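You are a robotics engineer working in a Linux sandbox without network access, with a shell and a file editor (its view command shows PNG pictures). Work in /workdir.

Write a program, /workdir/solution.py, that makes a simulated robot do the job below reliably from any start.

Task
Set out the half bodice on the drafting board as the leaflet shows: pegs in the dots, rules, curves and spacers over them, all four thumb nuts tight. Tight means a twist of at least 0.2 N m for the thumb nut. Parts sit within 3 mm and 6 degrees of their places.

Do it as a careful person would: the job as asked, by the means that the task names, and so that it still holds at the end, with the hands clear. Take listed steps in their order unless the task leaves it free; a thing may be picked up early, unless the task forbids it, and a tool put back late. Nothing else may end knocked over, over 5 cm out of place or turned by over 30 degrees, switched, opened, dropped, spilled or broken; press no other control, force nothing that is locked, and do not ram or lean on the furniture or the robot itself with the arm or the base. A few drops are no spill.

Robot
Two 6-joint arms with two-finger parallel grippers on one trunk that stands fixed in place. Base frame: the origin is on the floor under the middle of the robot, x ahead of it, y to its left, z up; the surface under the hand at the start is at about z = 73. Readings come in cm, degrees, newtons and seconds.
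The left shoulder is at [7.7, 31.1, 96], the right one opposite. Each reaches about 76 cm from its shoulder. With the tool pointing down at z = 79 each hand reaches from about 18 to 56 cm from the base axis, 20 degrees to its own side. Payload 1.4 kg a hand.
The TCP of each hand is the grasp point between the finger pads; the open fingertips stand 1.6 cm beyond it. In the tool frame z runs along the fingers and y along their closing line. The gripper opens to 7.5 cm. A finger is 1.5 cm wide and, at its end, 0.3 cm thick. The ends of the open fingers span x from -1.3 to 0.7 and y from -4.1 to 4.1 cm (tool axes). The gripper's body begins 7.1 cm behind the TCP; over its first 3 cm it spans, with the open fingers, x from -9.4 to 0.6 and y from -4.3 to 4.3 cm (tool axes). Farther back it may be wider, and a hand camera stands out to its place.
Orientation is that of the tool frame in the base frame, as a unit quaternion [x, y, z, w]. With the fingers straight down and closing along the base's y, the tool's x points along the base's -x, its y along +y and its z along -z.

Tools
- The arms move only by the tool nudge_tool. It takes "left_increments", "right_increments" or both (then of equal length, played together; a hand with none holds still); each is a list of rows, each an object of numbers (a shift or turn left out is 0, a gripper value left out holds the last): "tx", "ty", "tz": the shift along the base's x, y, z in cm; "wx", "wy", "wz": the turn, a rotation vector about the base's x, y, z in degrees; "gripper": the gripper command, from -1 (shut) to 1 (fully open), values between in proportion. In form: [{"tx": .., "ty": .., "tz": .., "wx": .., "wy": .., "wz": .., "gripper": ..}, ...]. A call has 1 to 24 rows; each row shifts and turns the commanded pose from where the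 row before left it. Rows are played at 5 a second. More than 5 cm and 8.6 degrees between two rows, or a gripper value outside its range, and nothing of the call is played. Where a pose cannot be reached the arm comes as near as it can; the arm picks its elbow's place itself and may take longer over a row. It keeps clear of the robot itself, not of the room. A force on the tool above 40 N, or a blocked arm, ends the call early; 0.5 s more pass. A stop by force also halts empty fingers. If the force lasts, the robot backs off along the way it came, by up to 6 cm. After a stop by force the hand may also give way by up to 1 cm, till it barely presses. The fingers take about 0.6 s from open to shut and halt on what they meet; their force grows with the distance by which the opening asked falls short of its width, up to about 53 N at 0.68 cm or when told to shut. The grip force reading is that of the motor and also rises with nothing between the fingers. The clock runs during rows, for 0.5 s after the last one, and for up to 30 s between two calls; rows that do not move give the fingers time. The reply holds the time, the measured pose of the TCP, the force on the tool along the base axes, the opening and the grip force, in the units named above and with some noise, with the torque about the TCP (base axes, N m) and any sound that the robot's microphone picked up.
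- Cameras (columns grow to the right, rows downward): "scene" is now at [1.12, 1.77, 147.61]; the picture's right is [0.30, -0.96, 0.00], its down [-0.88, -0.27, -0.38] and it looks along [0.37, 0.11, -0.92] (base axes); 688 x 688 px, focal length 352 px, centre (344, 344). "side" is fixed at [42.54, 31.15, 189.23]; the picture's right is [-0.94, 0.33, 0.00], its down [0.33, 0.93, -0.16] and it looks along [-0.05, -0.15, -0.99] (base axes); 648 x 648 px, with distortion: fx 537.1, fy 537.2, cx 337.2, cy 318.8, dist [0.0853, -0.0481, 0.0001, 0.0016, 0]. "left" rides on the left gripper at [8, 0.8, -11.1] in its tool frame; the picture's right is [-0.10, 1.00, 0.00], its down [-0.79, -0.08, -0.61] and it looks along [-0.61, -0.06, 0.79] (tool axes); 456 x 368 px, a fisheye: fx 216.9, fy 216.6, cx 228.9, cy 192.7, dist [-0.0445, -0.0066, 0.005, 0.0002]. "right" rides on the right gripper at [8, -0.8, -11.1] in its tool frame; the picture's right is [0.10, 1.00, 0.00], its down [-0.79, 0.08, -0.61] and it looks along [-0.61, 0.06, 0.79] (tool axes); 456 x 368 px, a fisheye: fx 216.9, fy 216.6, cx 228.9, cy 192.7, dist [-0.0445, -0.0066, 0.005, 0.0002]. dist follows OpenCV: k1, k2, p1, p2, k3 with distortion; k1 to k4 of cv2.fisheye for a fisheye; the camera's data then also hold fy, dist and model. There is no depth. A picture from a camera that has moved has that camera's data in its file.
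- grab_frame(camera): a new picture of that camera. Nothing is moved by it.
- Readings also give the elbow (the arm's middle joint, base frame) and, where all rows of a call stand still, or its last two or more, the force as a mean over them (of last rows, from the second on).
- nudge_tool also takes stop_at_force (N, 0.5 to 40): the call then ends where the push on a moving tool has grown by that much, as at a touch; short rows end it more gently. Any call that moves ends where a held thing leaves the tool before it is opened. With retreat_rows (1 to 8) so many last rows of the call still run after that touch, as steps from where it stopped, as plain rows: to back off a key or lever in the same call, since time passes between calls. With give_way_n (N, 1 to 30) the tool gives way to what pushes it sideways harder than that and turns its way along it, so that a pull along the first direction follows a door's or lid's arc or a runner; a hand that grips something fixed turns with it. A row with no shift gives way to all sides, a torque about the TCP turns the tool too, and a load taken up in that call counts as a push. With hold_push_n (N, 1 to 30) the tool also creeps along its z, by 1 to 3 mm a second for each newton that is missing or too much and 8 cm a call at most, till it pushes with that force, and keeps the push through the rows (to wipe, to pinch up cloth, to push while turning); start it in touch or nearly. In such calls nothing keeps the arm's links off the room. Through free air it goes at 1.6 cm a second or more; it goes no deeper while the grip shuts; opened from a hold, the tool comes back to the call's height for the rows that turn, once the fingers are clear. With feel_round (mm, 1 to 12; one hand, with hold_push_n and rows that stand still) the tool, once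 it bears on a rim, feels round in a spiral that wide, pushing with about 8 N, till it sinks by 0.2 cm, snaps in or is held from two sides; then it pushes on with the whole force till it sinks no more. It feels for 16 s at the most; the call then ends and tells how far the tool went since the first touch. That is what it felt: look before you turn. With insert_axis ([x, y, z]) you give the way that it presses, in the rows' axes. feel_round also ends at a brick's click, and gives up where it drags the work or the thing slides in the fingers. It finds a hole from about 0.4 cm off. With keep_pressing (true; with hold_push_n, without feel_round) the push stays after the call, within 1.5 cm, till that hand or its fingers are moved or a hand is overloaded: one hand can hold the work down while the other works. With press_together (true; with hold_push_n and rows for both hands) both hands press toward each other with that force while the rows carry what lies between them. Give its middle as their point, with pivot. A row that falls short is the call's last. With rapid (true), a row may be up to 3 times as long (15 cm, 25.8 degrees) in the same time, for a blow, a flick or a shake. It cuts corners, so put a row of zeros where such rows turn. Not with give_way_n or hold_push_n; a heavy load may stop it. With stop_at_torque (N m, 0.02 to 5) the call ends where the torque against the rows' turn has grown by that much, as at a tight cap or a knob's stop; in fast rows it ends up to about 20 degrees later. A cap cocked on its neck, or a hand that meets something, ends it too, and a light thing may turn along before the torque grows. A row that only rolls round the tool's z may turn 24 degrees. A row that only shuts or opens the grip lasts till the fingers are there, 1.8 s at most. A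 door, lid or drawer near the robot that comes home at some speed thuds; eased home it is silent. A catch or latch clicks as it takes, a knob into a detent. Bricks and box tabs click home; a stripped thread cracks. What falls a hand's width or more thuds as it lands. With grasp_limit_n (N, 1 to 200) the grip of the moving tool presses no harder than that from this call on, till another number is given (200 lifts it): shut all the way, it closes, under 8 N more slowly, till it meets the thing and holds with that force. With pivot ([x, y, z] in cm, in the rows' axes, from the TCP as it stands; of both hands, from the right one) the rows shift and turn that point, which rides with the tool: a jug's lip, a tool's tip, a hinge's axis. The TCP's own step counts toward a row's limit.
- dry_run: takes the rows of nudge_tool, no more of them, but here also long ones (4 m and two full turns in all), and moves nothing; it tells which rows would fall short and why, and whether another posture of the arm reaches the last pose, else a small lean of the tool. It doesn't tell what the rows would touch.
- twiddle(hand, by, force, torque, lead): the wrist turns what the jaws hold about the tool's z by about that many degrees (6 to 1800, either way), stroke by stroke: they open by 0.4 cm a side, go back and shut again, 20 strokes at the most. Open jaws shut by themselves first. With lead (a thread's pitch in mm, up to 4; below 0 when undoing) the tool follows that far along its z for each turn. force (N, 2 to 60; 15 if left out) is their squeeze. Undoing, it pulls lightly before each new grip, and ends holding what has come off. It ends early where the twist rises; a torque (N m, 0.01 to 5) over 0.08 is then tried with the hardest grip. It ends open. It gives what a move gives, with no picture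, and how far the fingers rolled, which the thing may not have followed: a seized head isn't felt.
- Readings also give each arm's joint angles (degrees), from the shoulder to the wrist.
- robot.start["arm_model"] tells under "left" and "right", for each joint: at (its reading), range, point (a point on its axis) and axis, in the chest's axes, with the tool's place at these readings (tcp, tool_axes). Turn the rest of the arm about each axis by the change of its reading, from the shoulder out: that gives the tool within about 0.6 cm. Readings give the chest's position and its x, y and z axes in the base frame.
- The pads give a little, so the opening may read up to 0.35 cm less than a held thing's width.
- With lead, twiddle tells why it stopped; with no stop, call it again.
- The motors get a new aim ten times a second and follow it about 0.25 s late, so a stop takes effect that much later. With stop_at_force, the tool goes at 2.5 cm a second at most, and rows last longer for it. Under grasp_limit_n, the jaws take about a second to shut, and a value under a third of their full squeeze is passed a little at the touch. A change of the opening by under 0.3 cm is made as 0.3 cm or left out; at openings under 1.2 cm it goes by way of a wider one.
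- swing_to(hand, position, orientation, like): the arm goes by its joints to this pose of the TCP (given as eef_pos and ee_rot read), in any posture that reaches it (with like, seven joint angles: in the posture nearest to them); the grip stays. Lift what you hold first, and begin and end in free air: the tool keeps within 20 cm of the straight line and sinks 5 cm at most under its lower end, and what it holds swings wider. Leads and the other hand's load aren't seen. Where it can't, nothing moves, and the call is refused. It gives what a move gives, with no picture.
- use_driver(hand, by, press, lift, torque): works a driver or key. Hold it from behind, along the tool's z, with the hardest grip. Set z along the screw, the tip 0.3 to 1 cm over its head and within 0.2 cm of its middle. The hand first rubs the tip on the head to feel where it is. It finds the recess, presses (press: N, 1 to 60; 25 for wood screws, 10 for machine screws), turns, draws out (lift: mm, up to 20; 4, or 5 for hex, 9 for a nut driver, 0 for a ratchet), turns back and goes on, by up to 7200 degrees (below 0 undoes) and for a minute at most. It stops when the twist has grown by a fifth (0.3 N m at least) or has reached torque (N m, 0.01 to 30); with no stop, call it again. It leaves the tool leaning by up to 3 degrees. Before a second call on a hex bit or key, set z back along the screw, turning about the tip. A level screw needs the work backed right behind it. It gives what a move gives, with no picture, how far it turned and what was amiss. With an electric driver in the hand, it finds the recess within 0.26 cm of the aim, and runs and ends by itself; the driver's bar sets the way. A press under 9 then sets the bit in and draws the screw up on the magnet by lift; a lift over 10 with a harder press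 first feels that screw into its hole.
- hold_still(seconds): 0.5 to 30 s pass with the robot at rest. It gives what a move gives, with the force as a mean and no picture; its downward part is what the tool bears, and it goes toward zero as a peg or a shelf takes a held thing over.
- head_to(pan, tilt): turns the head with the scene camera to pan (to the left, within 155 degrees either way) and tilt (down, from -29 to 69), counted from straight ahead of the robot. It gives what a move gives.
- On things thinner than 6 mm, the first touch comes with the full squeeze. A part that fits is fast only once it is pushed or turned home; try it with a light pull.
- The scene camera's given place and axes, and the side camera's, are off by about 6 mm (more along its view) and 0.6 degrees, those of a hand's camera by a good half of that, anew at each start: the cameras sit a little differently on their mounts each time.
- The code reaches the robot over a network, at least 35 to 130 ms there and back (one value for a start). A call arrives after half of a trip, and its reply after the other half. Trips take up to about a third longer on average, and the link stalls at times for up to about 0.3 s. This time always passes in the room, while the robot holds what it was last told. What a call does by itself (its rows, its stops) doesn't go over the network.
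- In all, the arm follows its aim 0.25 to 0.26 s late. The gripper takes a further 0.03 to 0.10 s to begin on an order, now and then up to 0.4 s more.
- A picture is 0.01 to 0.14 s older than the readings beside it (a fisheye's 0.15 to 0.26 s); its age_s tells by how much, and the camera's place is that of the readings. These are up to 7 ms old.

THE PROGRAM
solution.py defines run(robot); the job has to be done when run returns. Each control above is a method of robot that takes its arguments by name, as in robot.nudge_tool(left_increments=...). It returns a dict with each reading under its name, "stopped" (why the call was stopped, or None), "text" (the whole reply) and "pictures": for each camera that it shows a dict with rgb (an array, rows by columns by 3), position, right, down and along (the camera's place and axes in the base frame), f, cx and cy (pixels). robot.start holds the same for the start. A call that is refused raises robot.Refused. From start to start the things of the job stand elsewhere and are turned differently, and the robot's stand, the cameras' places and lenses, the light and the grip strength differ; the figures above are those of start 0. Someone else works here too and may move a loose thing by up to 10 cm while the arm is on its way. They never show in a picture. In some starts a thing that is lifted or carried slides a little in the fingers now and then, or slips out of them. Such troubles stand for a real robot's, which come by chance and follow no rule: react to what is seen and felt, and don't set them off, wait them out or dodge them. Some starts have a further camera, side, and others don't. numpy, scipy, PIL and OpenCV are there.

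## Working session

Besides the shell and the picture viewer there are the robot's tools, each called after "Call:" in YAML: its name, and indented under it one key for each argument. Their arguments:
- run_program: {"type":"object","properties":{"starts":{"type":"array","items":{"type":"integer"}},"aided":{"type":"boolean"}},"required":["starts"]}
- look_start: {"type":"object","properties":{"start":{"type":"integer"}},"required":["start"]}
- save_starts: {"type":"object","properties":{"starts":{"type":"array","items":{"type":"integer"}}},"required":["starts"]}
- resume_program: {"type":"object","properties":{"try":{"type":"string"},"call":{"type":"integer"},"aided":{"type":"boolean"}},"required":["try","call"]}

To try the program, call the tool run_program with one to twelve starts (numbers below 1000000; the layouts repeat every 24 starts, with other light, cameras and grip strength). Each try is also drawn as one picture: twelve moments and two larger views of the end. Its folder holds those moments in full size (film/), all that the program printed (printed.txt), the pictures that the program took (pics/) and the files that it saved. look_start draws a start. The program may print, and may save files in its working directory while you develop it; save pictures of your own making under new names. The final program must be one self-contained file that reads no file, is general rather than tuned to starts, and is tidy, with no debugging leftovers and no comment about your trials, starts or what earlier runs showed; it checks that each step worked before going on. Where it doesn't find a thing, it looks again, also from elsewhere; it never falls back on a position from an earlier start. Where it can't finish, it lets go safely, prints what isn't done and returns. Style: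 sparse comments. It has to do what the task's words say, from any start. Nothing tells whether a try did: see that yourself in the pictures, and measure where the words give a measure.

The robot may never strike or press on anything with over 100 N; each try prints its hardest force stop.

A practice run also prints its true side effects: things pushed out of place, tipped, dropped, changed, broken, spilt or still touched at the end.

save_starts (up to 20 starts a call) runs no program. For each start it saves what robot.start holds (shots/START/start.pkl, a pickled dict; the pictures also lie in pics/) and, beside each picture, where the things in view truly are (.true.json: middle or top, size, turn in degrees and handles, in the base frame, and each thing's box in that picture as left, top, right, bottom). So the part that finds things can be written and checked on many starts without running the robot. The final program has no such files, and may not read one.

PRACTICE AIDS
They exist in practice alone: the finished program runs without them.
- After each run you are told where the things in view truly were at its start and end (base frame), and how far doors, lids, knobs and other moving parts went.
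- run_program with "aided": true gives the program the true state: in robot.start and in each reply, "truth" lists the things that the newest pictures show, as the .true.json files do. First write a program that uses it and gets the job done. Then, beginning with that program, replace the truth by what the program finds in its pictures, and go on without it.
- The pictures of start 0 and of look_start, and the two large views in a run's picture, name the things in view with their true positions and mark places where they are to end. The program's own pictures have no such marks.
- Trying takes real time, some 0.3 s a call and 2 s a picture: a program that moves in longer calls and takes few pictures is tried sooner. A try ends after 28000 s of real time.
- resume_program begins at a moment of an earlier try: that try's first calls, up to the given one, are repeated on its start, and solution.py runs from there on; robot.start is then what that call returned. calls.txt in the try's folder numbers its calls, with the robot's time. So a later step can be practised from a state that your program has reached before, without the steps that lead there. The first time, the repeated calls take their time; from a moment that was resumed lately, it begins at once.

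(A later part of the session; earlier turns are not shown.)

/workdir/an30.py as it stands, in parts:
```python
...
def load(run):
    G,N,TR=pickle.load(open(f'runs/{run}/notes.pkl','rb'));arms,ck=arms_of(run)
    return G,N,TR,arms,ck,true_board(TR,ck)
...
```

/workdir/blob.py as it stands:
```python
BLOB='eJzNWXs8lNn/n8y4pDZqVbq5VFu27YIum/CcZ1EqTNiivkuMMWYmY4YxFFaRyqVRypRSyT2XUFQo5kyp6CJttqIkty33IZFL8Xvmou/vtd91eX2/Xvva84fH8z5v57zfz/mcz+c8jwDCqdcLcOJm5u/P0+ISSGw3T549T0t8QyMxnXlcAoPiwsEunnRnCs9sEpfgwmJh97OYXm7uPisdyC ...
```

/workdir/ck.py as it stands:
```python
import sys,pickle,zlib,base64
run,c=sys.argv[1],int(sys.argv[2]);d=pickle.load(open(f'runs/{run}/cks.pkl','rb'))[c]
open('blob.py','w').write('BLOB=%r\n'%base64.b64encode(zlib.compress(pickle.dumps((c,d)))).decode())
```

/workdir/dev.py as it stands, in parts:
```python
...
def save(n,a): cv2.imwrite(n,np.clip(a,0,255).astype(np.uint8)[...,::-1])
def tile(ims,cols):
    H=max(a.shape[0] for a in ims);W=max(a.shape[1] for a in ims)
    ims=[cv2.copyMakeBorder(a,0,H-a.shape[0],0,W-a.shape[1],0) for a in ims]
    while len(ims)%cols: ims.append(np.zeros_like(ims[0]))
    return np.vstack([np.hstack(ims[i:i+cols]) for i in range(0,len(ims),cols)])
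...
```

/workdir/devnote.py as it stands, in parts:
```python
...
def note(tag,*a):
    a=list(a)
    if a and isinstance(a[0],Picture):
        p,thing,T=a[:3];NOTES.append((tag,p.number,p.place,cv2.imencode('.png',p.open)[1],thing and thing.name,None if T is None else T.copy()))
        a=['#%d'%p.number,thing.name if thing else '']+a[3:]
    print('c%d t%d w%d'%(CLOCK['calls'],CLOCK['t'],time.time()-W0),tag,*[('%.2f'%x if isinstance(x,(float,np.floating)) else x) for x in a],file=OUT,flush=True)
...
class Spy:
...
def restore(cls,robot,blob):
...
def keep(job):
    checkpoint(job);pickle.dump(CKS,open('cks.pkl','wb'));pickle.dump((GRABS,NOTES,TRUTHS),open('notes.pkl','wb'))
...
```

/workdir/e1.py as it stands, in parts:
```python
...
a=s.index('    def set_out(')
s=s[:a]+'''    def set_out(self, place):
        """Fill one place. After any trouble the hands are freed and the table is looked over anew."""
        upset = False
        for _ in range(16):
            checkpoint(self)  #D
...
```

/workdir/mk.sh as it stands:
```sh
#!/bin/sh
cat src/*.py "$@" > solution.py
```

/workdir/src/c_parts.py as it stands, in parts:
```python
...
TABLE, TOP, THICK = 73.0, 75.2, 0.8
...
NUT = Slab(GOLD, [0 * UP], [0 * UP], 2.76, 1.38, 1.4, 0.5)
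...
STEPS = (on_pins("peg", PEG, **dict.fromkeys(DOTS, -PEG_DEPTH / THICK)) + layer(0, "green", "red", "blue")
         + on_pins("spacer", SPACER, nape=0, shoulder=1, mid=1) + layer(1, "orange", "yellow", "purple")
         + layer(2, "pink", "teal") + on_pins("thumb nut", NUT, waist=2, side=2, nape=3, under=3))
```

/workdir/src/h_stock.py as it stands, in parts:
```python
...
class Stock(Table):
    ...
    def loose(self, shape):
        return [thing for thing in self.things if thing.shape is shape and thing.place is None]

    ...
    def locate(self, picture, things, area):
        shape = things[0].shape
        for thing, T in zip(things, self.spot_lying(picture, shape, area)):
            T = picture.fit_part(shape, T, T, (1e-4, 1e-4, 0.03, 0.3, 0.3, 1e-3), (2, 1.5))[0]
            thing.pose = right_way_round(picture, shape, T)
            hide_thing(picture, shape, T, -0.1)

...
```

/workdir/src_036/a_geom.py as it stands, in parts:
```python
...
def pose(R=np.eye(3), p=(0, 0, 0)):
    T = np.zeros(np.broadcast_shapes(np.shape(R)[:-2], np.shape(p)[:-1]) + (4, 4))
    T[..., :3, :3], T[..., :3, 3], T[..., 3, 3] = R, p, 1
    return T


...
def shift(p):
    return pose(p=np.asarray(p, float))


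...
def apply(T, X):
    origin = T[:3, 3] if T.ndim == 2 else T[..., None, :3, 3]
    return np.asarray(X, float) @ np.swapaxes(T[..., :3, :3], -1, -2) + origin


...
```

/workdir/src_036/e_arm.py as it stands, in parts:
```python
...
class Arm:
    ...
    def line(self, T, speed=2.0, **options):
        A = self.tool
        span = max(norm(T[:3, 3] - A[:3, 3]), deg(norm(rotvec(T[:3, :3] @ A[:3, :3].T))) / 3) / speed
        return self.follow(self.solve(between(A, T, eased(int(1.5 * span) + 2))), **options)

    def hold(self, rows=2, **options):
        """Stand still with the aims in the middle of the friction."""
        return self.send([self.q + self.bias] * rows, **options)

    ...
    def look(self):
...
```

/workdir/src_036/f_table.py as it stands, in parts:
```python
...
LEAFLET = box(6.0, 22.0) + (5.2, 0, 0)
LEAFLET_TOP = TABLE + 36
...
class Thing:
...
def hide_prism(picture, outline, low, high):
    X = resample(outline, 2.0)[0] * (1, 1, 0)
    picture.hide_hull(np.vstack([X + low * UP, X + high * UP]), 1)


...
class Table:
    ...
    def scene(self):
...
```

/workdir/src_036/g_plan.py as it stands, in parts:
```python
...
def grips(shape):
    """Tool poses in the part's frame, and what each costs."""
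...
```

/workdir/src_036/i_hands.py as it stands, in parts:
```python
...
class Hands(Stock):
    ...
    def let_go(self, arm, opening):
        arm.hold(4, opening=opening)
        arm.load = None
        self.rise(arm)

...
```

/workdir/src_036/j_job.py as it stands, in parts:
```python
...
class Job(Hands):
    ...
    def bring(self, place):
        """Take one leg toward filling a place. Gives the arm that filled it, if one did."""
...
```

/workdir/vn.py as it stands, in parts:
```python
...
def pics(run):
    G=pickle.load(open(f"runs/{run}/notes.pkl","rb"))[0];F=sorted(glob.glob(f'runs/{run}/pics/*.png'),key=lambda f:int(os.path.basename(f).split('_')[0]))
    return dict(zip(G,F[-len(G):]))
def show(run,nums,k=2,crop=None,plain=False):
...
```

View /workdir/v/nut.png

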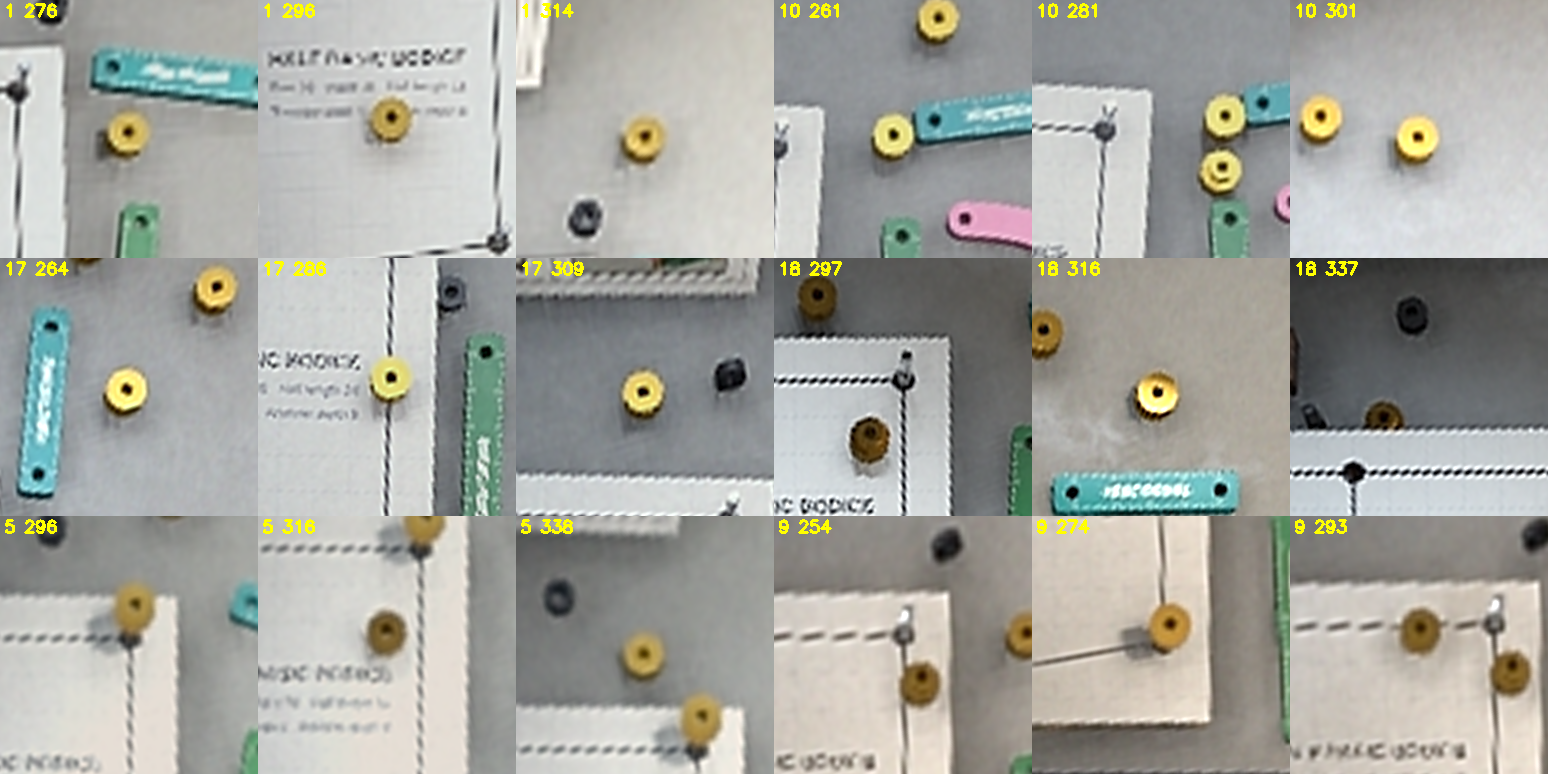

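View /workdir/v/peg.png

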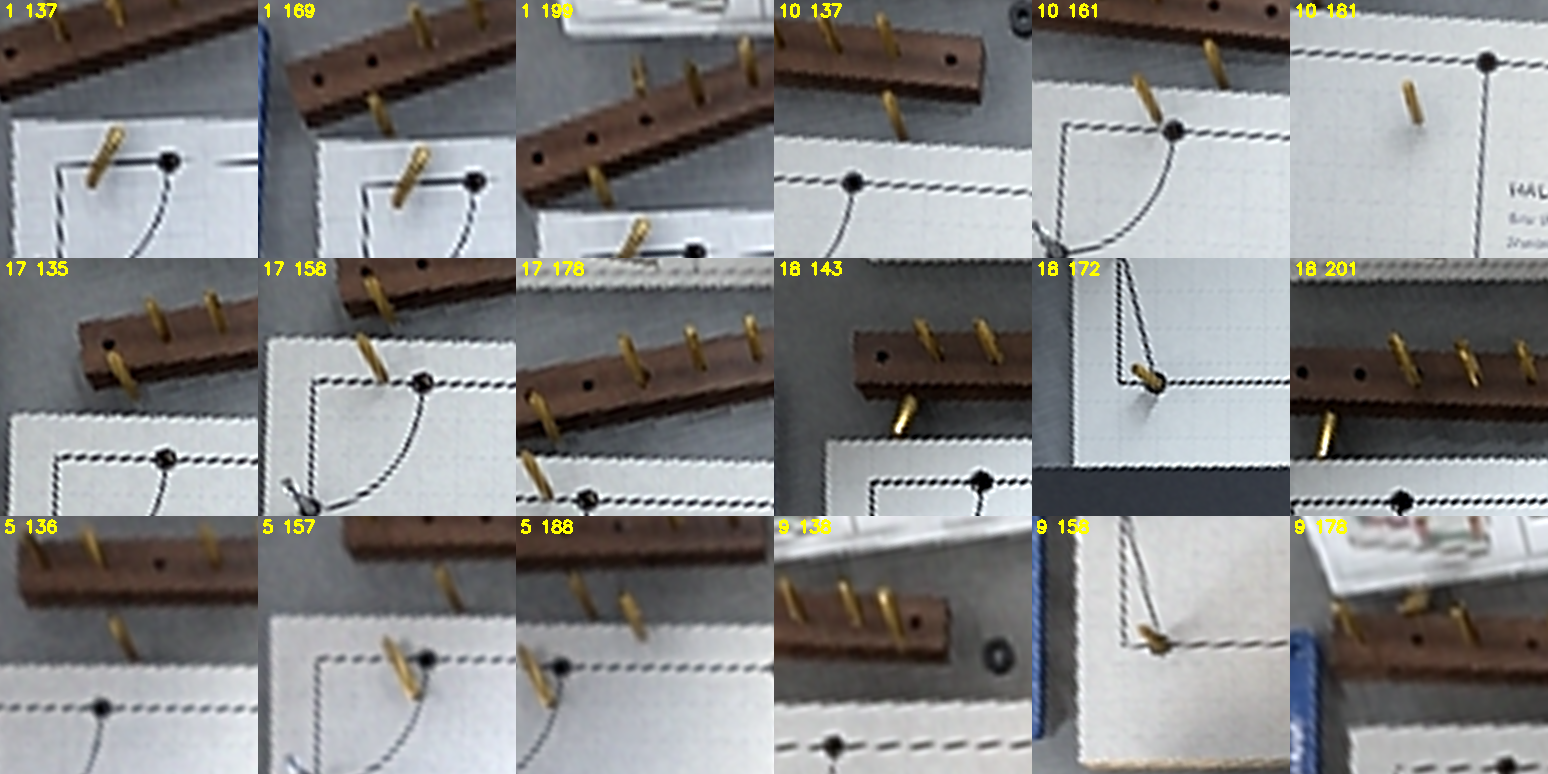

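```bash
cd /workdir && cat > exp20.py <<'E'
def run(robot):
    robot=Spy(robot);j=restore(Job,robot,BLOB)
    try:
        nut=Thing('nut',NUT);j.things.append(nut)
        p=j.scene();hide_prism(p,apply(j.leaflet,LEAFLET),TABLE,LEAFLET_TOP)
        j.locate(p,[nut],((40,49),(-8,1)));note('at',nut.pose[:3,3])
        for t in j.loose(NUT):
            if t is not nut: j.things.remove(t)
        place=STEPS[17]
        for k in range(3):
            arm=j.bring(place)
            if nut.place: break
        note('seated');arm.look()
        seat=nut.pose;grip=grips(NUT)[0][2]
        j.let_go(arm,4);arm.hold();arm.look()
        T=arm.tool;arm.line(shift((5,0,0))@T);arm.look();j.scene()
    except Exception: note('EXC',traceback.format_exc())
    keep(j)
E
grep -n CHECKPOINT runs/038_start18/notes.txt | head -12; python3 ck.py 038_start18 297 && ./mk.sh devnote.py blob.py exp20.py
```

```text
9:c114 t249 w117 CHECKPOINT
18:c152 t313 w148 CHECKPOINT
24:c181 t368 w179 CHECKPOINT
30:c210 t422 w207 CHECKPOINT
37:c232 t458 w226 CHECKPOINT
43:c252 t498 w247 CHECKPOINT
50:c274 t539 w267 CHECKPOINT
57:c297 t585 w291 CHECKPOINT
63:c316 t620 w306 CHECKPOINT
70:c337 t662 w325 CHECKPOINT
83:c362 t709 w347 CHECKPOINT
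92:c381 t746 w364 CHECKPOINT
```

Call:
resume_program:
  try: "038_start18"
  call: 297

```text
start 18: the program ran to its end; ended at 600 s after 7 calls; force stops 0; side effects: none; picture: runs/039_start18/film.png
truly, at the start (base frame, cm): drafting board middle [31.8, 16.6, 75.9], turned -90.0 degrees; brass peg middle [53.0, 36.5, 75.8], turned 89.0 degrees; brass peg middle [52.9, 32.5, 75.8], turned 89.0 degrees; brass peg middle [52.8, 28.5, 75.8], turned 89.0 degrees; brass peg middle [52.7, 24.5, 75.8], turned 89.0 degrees; brass peg middle [52.6, 20.5, 75.8], turned 89.0 degrees; blue centre line rule middle [35.1, 46.1, 73.4], turned 1.0 degrees; red armhole line rule middle [28.7, 60.4, 73.4], turned -18.0 degrees; green side seam rule middle [31.2, -12.4, 73.4], turned -3.0 degrees; yellow chest line rule middle [35.0, 51.1, 73.4], turned -180.0 degrees; orange waist line rule middle [35.8, 70.7, 73.4], turned -13.0 degrees; purple neckline curve middle [22.0, -22.5, 73.4], turned -85.0 degrees; teal shoulder rule middle [49.8, -19.4, 73.4], turned 91.0 degrees; pink armhole curve middle [35.0, -25.0, 73.4], turned -83.0 degrees; black spacer middle [53.6, 50.8, 73.4], turned 158.0 degrees; black spacer middle [57.0, 9.8, 73.4], turned 83.0 degrees
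truly, at the end (base frame, cm): drafting board middle [31.8, 16.6, 75.9], turned -90.0 degrees; brass peg middle [49.0, 35.1, 74.0], turned 85.0 degrees; brass peg middle [24.7, 34.4, 76.0], turned 92.0 degrees; brass peg middle [52.1, 28.3, 77.1], turned 91.0 degrees; brass peg middle [52.7, 24.4, 75.8], turned 91.0 degrees; brass peg middle [52.6, 20.4, 75.8], turned 90.0 degrees; blue centre line rule middle [35.1, 46.1, 73.4], turned 1.0 degrees; red armhole line rule middle [28.7, 60.4, 73.4], turned -18.0 degrees; green side seam rule middle [31.2, -12.4, 73.4], turned -3.0 degrees; yellow chest line rule middle [35.0, 51.1, 73.4], turned -180.0 degrees; orange waist line rule middle [35.8, 70.7, 73.4], turned -13.0 degrees; purple neckline curve middle [22.0, -22.5, 73.4], turned -85.0 degrees; teal shoulder rule middle [49.8, -19.4, 73.4], turned 91.0 degrees; pink armhole curve middle [35.0, -25.0, 73.4], turned -83.0 degrees; black spacer middle [43.1, 42.3, 73.4], turned 155.0 degrees; black spacer middle [56.0, 10.2, 73.4], turned 82.0 degrees
```

```bash
cd /workdir && cat runs/039_start18/notes.txt
```

```text
c298 t0 w297 at [39.25 -1.54 75.2 ]
c298 t0 w297 PLAN the thumb nut at the side point right seat 2.11 tilt 0.00 [42. 59. 64. 56.  3. -0.] [ 59.  32. 111.  37.   3.   4.]
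c302 t597 w304 sight #302 nut 0.47 26 moved [ 2.03 -3.13] 0.00
c304 t599 w306 sight #304 nut 0.38 21 moved [-0.37  0.46] -0.00
c304 t599 w306 EXC Traceback (most recent call last):
  File "solution.py", line 2019, in run
    arm=j.bring(place)
  File "solution.py", line 1897, in bring
    start = self.approach(leg, thing)
  File "solution.py", line 1561, in approach
    self.sight(arm, thing, False)
    ~~~~~~~~~~^^^^^^^^^^^^^^^^^^^
  File "solution.py", line 1510, in sight
    raise Trouble(f"the {thing.name} is not where it was")
<run_path>.Trouble: the nut is not where it was

c304 t599 w306 CHECKPOINT
```

```bash
cd /workdir && sed -i 's/^    try:$/    globals()["least_share"]=lambda s:0.2\n    try:/' exp20.py && ./mk.sh devnote.py blob.py exp20.py; python3 vn.py 039_start18 302 304 -k 4 -c 130 80 330 260
```

```text
(no output)
```

Call:
resume_program:
  try: "038_start18"
  call: 297

```text
start 18: the program ran to its end; ended at 705 s after 87 calls; force stops 0; side effects: none; picture: runs/040_start18/film.png
truly, at the start (base frame, cm): drafting board middle [31.8, 16.6, 75.9], turned -90.0 degrees; brass peg middle [53.0, 36.5, 75.8], turned 89.0 degrees; brass peg middle [52.9, 32.5, 75.8], turned 89.0 degrees; brass peg middle [52.8, 28.5, 75.8], turned 89.0 degrees; brass peg middle [52.7, 24.5, 75.8], turned 89.0 degrees; brass peg middle [52.6, 20.5, 75.8], turned 89.0 degrees; blue centre line rule middle [35.1, 46.1, 73.4], turned 1.0 degrees; red armhole line rule middle [28.7, 60.4, 73.4], turned -18.0 degrees; green side seam rule middle [31.2, -12.4, 73.4], turned -3.0 degrees; yellow chest line rule middle [35.0, 51.1, 73.4], turned -180.0 degrees; orange waist line rule middle [35.8, 70.7, 73.4], turned -13.0 degrees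; purple neckline curve middle [22.0, -22.5, 73.4], turned -85.0 degrees; teal shoulder rule middle [49.8, -19.4, 73.4], turned 91.0 degrees; pink armhole curve middle [35.0, -25.0, 73.4], turned -83.0 degrees; black spacer middle [53.6, 50.8, 73.4], turned 158.0 degrees; black spacer middle [57.0, 9.8, 73.4], turned 83.0 degrees
truly, at the end (base frame, cm): drafting board middle [31.8, 16.6, 75.9], turned -90.0 degrees; brass peg middle [49.0, 35.1, 73.9], turned 85.0 degrees; brass peg middle [24.7, 34.4, 76.0], turned 92.0 degrees; brass peg middle [52.1, 28.3, 77.1], turned 91.0 degrees; brass peg middle [52.7, 24.4, 75.8], turned 91.0 degrees; brass peg middle [52.6, 20.4, 75.8], turned 90.0 degrees; blue centre line rule middle [35.1, 46.1, 73.4], turned 1.0 degrees; red armhole line rule middle [28.7, 60.4, 73.4], turned -18.0 degrees; green side seam rule middle [31.2, -12.4, 73.4], turned -3.0 degrees; yellow chest line rule middle [35.0, 51.1, 73.4], turned -180.0 degrees; orange waist line rule middle [35.8, 70.7, 73.4], turned -13.0 degrees; purple neckline curve middle [22.0, -22.5, 73.4], turned -85.0 degrees; teal shoulder rule middle [49.8, -19.4, 73.4], turned 91.0 degrees; pink armhole curve middle [35.0, -25.0, 73.4], turned -83.0 degrees; black spacer middle [43.1, 42.3, 73.4], turned 155.0 degrees; black spacer middle [56.0, 10.2, 73.4], turned 82.0 degrees
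```

View /workdir/v/a.png

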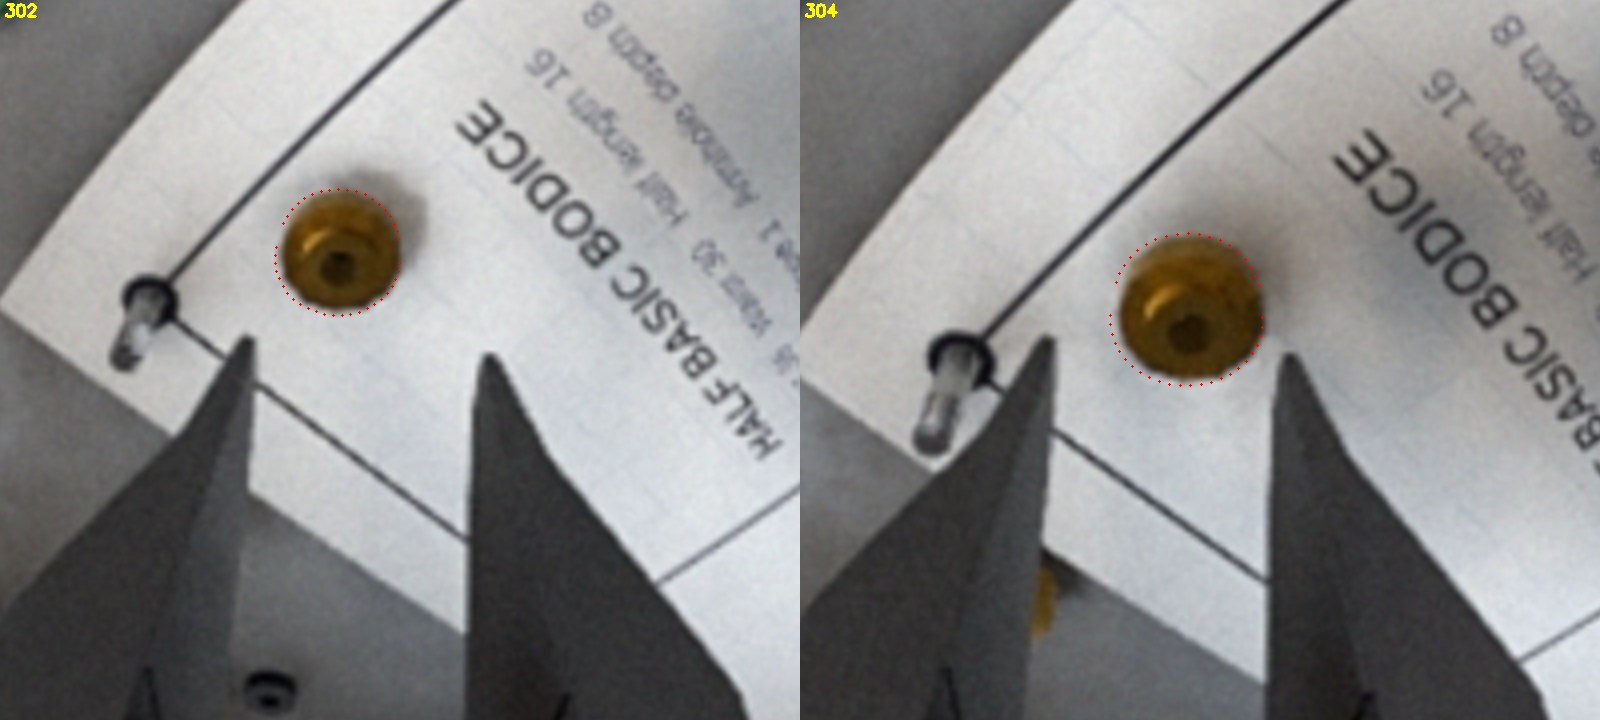

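```bash
cd /workdir && cut -c1-200 runs/040_start18/notes.txt
```

```text
c298 t0 w0 at [39.25 -1.55 75.2 ]
c298 t0 w1 PLAN the thumb nut at the side point right seat 2.11 tilt 0.00 [42. 59. 64. 56.  3. -0.] [ 59.  32. 111.  37.   3.   4.]
c302 t597 w6 sight #302 nut 0.49 27 moved [ 2.16 -2.91] 0.00
c304 t599 w8 sight #304 nut 0.36 20 moved [-0.44 -0.22] -0.00
c307 t602 w10 sight #307 nut 0.36 20 moved [0.03 0.78] -0.00
c308 t604 w11 land [ 0.41 -0.27  1.45]
c312 t610 w18 grip nut over -0.10 off [-0.35 -0.95 -0.37] width 2.64
c316 t617 w25 held #316 nut 0.43 16 [0] moved [ 0.43 -0.05 -0.01] [0.01 0.09 0.  ]
c316 t617 w25 board #316  0.95 141 moved [ 0.63 -0.23  0.81]
c316 t617 w25 aim step [-3.03  0.42 -0.  ] miss 15.47 over 3.02
c318 t619 w28 held #318 nut 0.73 27 [1] moved [3.25 0.03 0.1 ] [0.   0.39 0.  ]
c318 t619 w28 board #318  0.96 125 moved [ 0.19 -0.22  0.88]
c318 t619 w28 aim step [-0.66 -0.32  0.  ] miss 3.36 over 0.47
c323 t625 w35 held #323 nut 0.50 19 [0] moved [-0.25  0.26 -0.03] [-0.01 -0.02  0.  ]
c323 t625 w35 board #323  0.96 130 moved [ 0.22 -0.3   1.34]
c323 t625 w35 aim step [ 0.14 -0.01 -0.  ] miss 0.66 over 0.38
c325 t628 w38 dip 0.09 0.09 [0.41 0.63] [-2.0, -4.8, 6.9]
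c326 t632 w44 thread 0.03 [ 4.26 -1.66] [3.2, 2.6, 3.5] [0.01, 0.02, 0.05]
c327 t632 w44 MISSED nut
c327 t632 w44 TRUTH nut []
c329 t633 w47 held #329 nut 0.51 19 [1] moved [-2.83  0.05  0.06] [-0.    0.48 -0.  ]
c329 t633 w47 board #329  0.94 218 moved [-0.53  1.19  0.61]
c329 t633 w47 aim step [-3.44 -1.76  0.  ] miss 16.13 over 2.86
c332 t640 w54 held #332 nut 0.41 15 [0] moved [ 0.01  0.1  -0.02] [-0.    0.15  0.  ]
c332 t640 w54 board #332  0.98 130 moved [0.42 0.09 1.16]
c332 t640 w54 aim step [ 0.44 -0.11  0.  ] miss 2.20 over 0.45
c334 t642 w56 held #334 nut 0.66 25 [1] moved [2.87 0.63 0.03] [-0.02  0.15  0.  ]
c334 t642 w56 board #334  0.96 124 moved [ 0.4  -0.34  1.12]
c334 t642 w56 aim step [-0.54  0.02  0.  ] miss 2.69 over 0.50
c338 t647 w61 held #338 nut 0.47 18 [0] moved [-0.1  -0.21 -0.05] [ 0.   -0.07 -0.  ]
c338 t647 w61 board #338  0.98 130 moved [ 0.19 -0.2   1.14]
c338 t647 w61 aim step [ 0.02 -0.01  0.  ] miss 0.11 over 0.46
c340 t650 w64 dip 0.06 0.06 [0.43 0.67] [-3.2, -4.7, 5.6]
c341 t650 w65 MISSED nut
c341 t650 w65 TRUTH nut []
c343 t652 w67 held #343 nut 0.39 15 [0] moved [-0.16 -0.48 -0.02] [ 0.02 -0.15 -0.  ]
c343 t652 w67 board #343  0.95 134 moved [ 0.   -0.37  0.93]
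c343 t652 w67 aim step [-3.07 -0.08  0.  ] miss 15.72 over 2.79
c345 t654 w69 held #345 nut 0.47 18 [0] moved [-0.18 -0.53 -0.04] [ 0.02 -0.03 -0.  ]
c345 t654 w69 board #345  0.98 131 moved [0.46 0.2  1.2 ]
c345 t654 w69 aim step [ 0.19 -0.02  0.  ] miss 0.93 over 0.70
c349 t659 w74 held #349 nut 0.49 18 [0] moved [-0.12 -0.65  0.01] [ 0.02  0.04 -0.  ]
c349 t659 w74 board #349  0.98 131 moved [ 0.09 -0.24  1.12]
c349 t659 w74 aim step [ 0.12 -0.01  0.  ] miss 0.60 over 0.74
c352 t663 w79 dip 0.06 0.06 [-0.4  -0.33] [-2.5, -3.7, 4.3]
c353 t663 w80 MISSED nut
c353 t663 w80 TRUTH nut []
c355 t665 w82 held #355 nut 0.47 18 [0] moved [-0.25 -0.59 -0.04] [ 0.04 -0.19 -0.  ]
c355 t665 w82 board #355  0.96 134 moved [-0.14 -0.46  0.94]
c355 t665 w82 aim step [-3.6   0.03  0.  ] miss 18.50 over 2.91
c357 t667 w85 held #357 nut 0.42 16 [0] moved [-0.3  -0.54 -0.06] [ 0.03 -0.18 -0.  ]
c357 t667 w85 board #357  0.96 132 moved [-0.    0.06  0.81]
c357 t667 w85 aim step [ 0.18 -0.24  0.  ] miss 1.16 over 0.59
c360 t670 w88 held #360 nut 0.45 17 [0] moved [-0.18 -0.55  0.02] [ 0.03  0.11 -0.  ]
c360 t670 w88 board #360  0.96 129 moved [-0.03 -0.12  1.11]
c360 t670 w88 aim step [ 0.13 -0.03  0.  ] miss 0.66 over 0.52
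c363 t674 w93 dip 0.06 0.06 [1.12 1.42] [-2.6, -3.4, 5.3]
c364 t674 w94 MISSED nut
c364 t674 w94 TRUTH nut []
c366 t676 w96 held #366 nut 0.39 15 [0] moved [-0.41 -0.29 -0.04] [-0.01 -0.29 -0.  ]
c366 t676 w96 board #366  0.96 133 moved [-0.39 -0.73  0.68]
c366 t676 w96 aim step [-3.08  0.21  0.  ] miss 15.84 over 2.77
c368 t678 w98 held #368 nut 0.45 17 [0] moved [-0.33 -0.46  0.01] [ 0.01 -0.09 -0.  ]
c368 t678 w98 board #368  0.96 129 moved [0.48 0.25 1.19]
c368 t678 w98 aim step [-0.01 -0.28  0.  ] miss 0.89 over 0.61
c370 t680 w100 held #370 nut 0.53 20 [0] moved [-0.45 -0.26 -0.06] [-0.02 -0.32 -0.  ]
c370 t680 w100 board #370  0.98 131 moved [0.41 0.02 1.2 ]
c370 t680 w100 aim step [ 0.03 -0.06  0.  ] miss 0.24 over 0.58
c373 t684 w105 dip 0.07 0.07 [ 1.  -0.6] [-3.1, -2.8, 4.5]
c374 t688 w111 thread 0.70 [0.71 3.71] [1.7, 5.3, -3.1] [-0.04, 0.06, 0.1]
c374 t688 w111 seated
c384 t704 w122 CHECKPOINT
```

```bash
cd /workdir && python3 -c "
from vn import *
P=pics('040_start18');print(list(P)[-8:]);save('v/a.png',tile(show('040_start18',[370]+list(P)[-4:-1],3,(100,60,360,280),True),2))"
```

```text
[364, 366, 368, 370, 375, 379, 381, 384]
```

View /workdir/v/a.png

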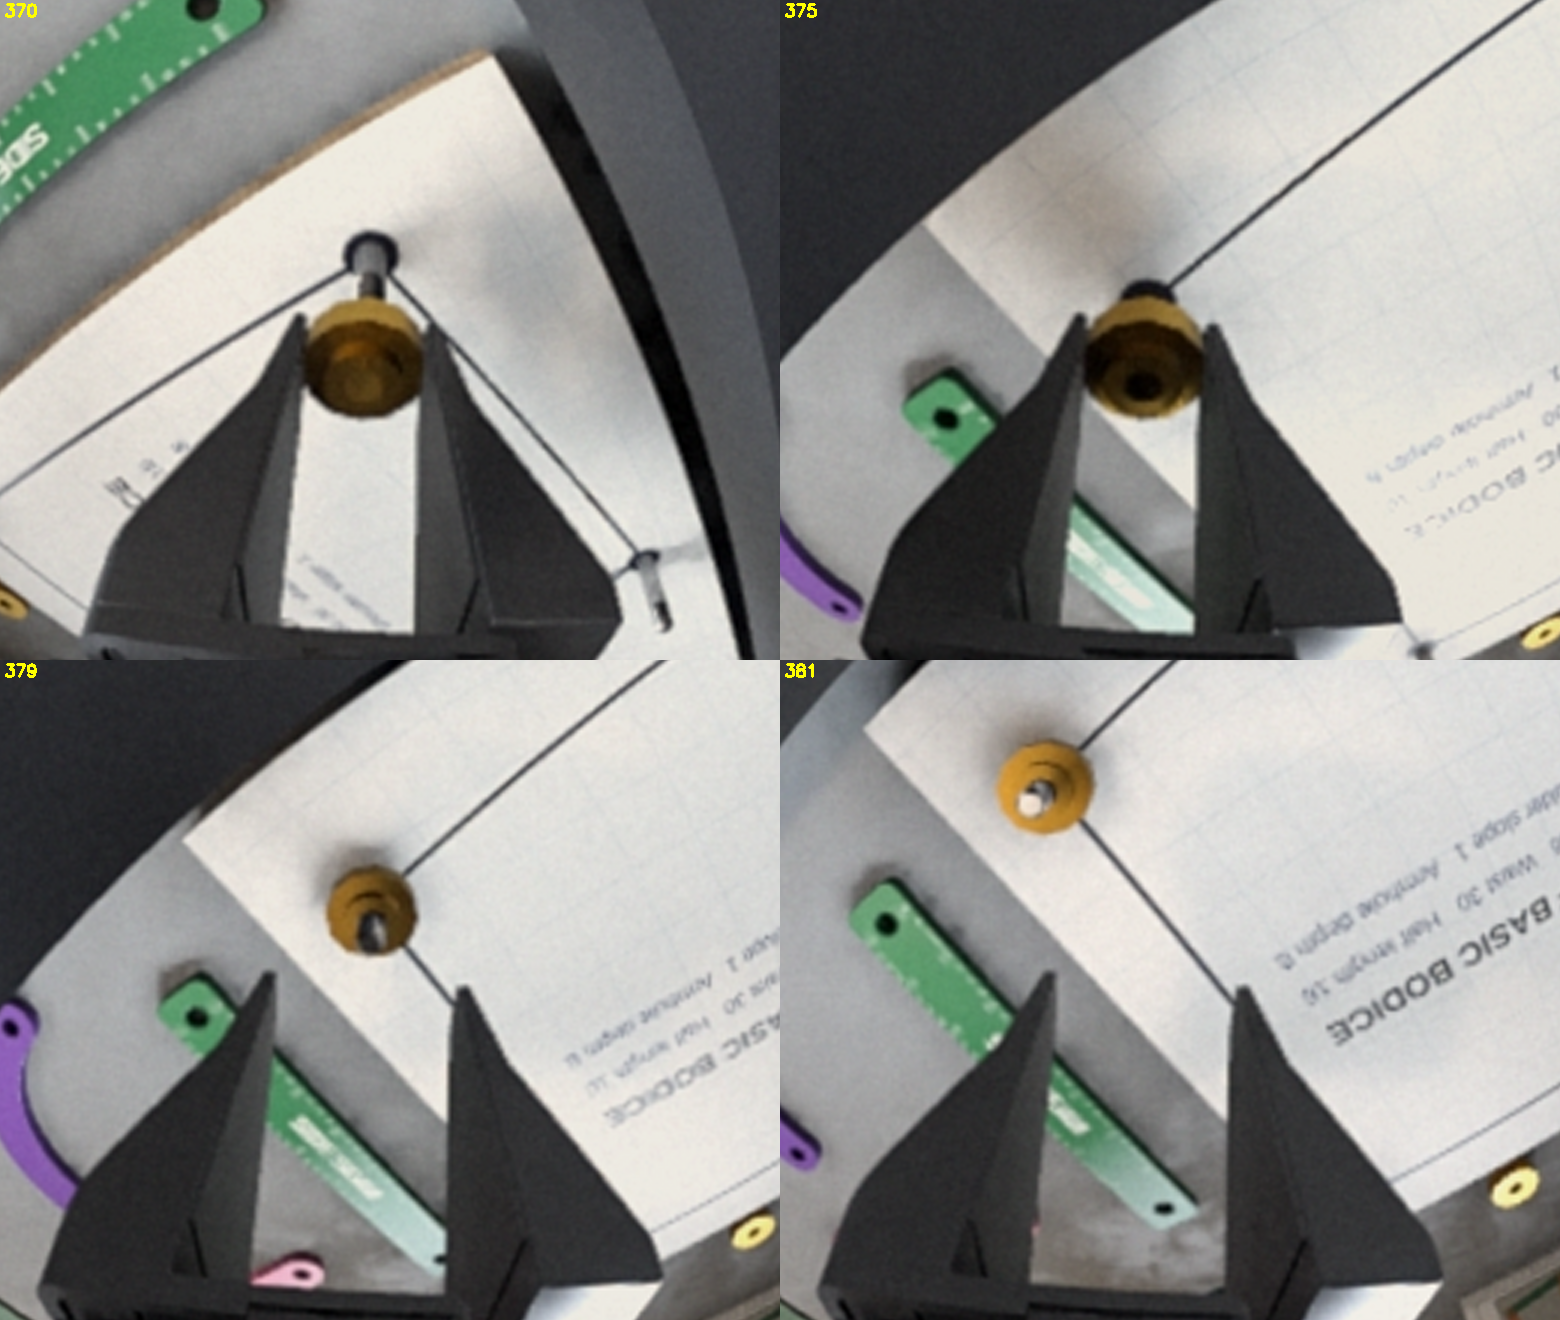

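```bash
cd /workdir && python3 -c "
from vn import *
ims=[]
for run in ('038_start1','038_start5'):
    N=pickle.load(open(f'runs/{run}/notes.pkl','rb'))[1]
    n=[x[1] for x in N if x[0]=='lying'];print(n)
    ims+=show(run,n[:2],5,(150,80,310,230),True)
save('v/a.png',tile(ims,2))"
```

```text
[141, 145, 173, 177]
[161, 165, 192, 196]
```

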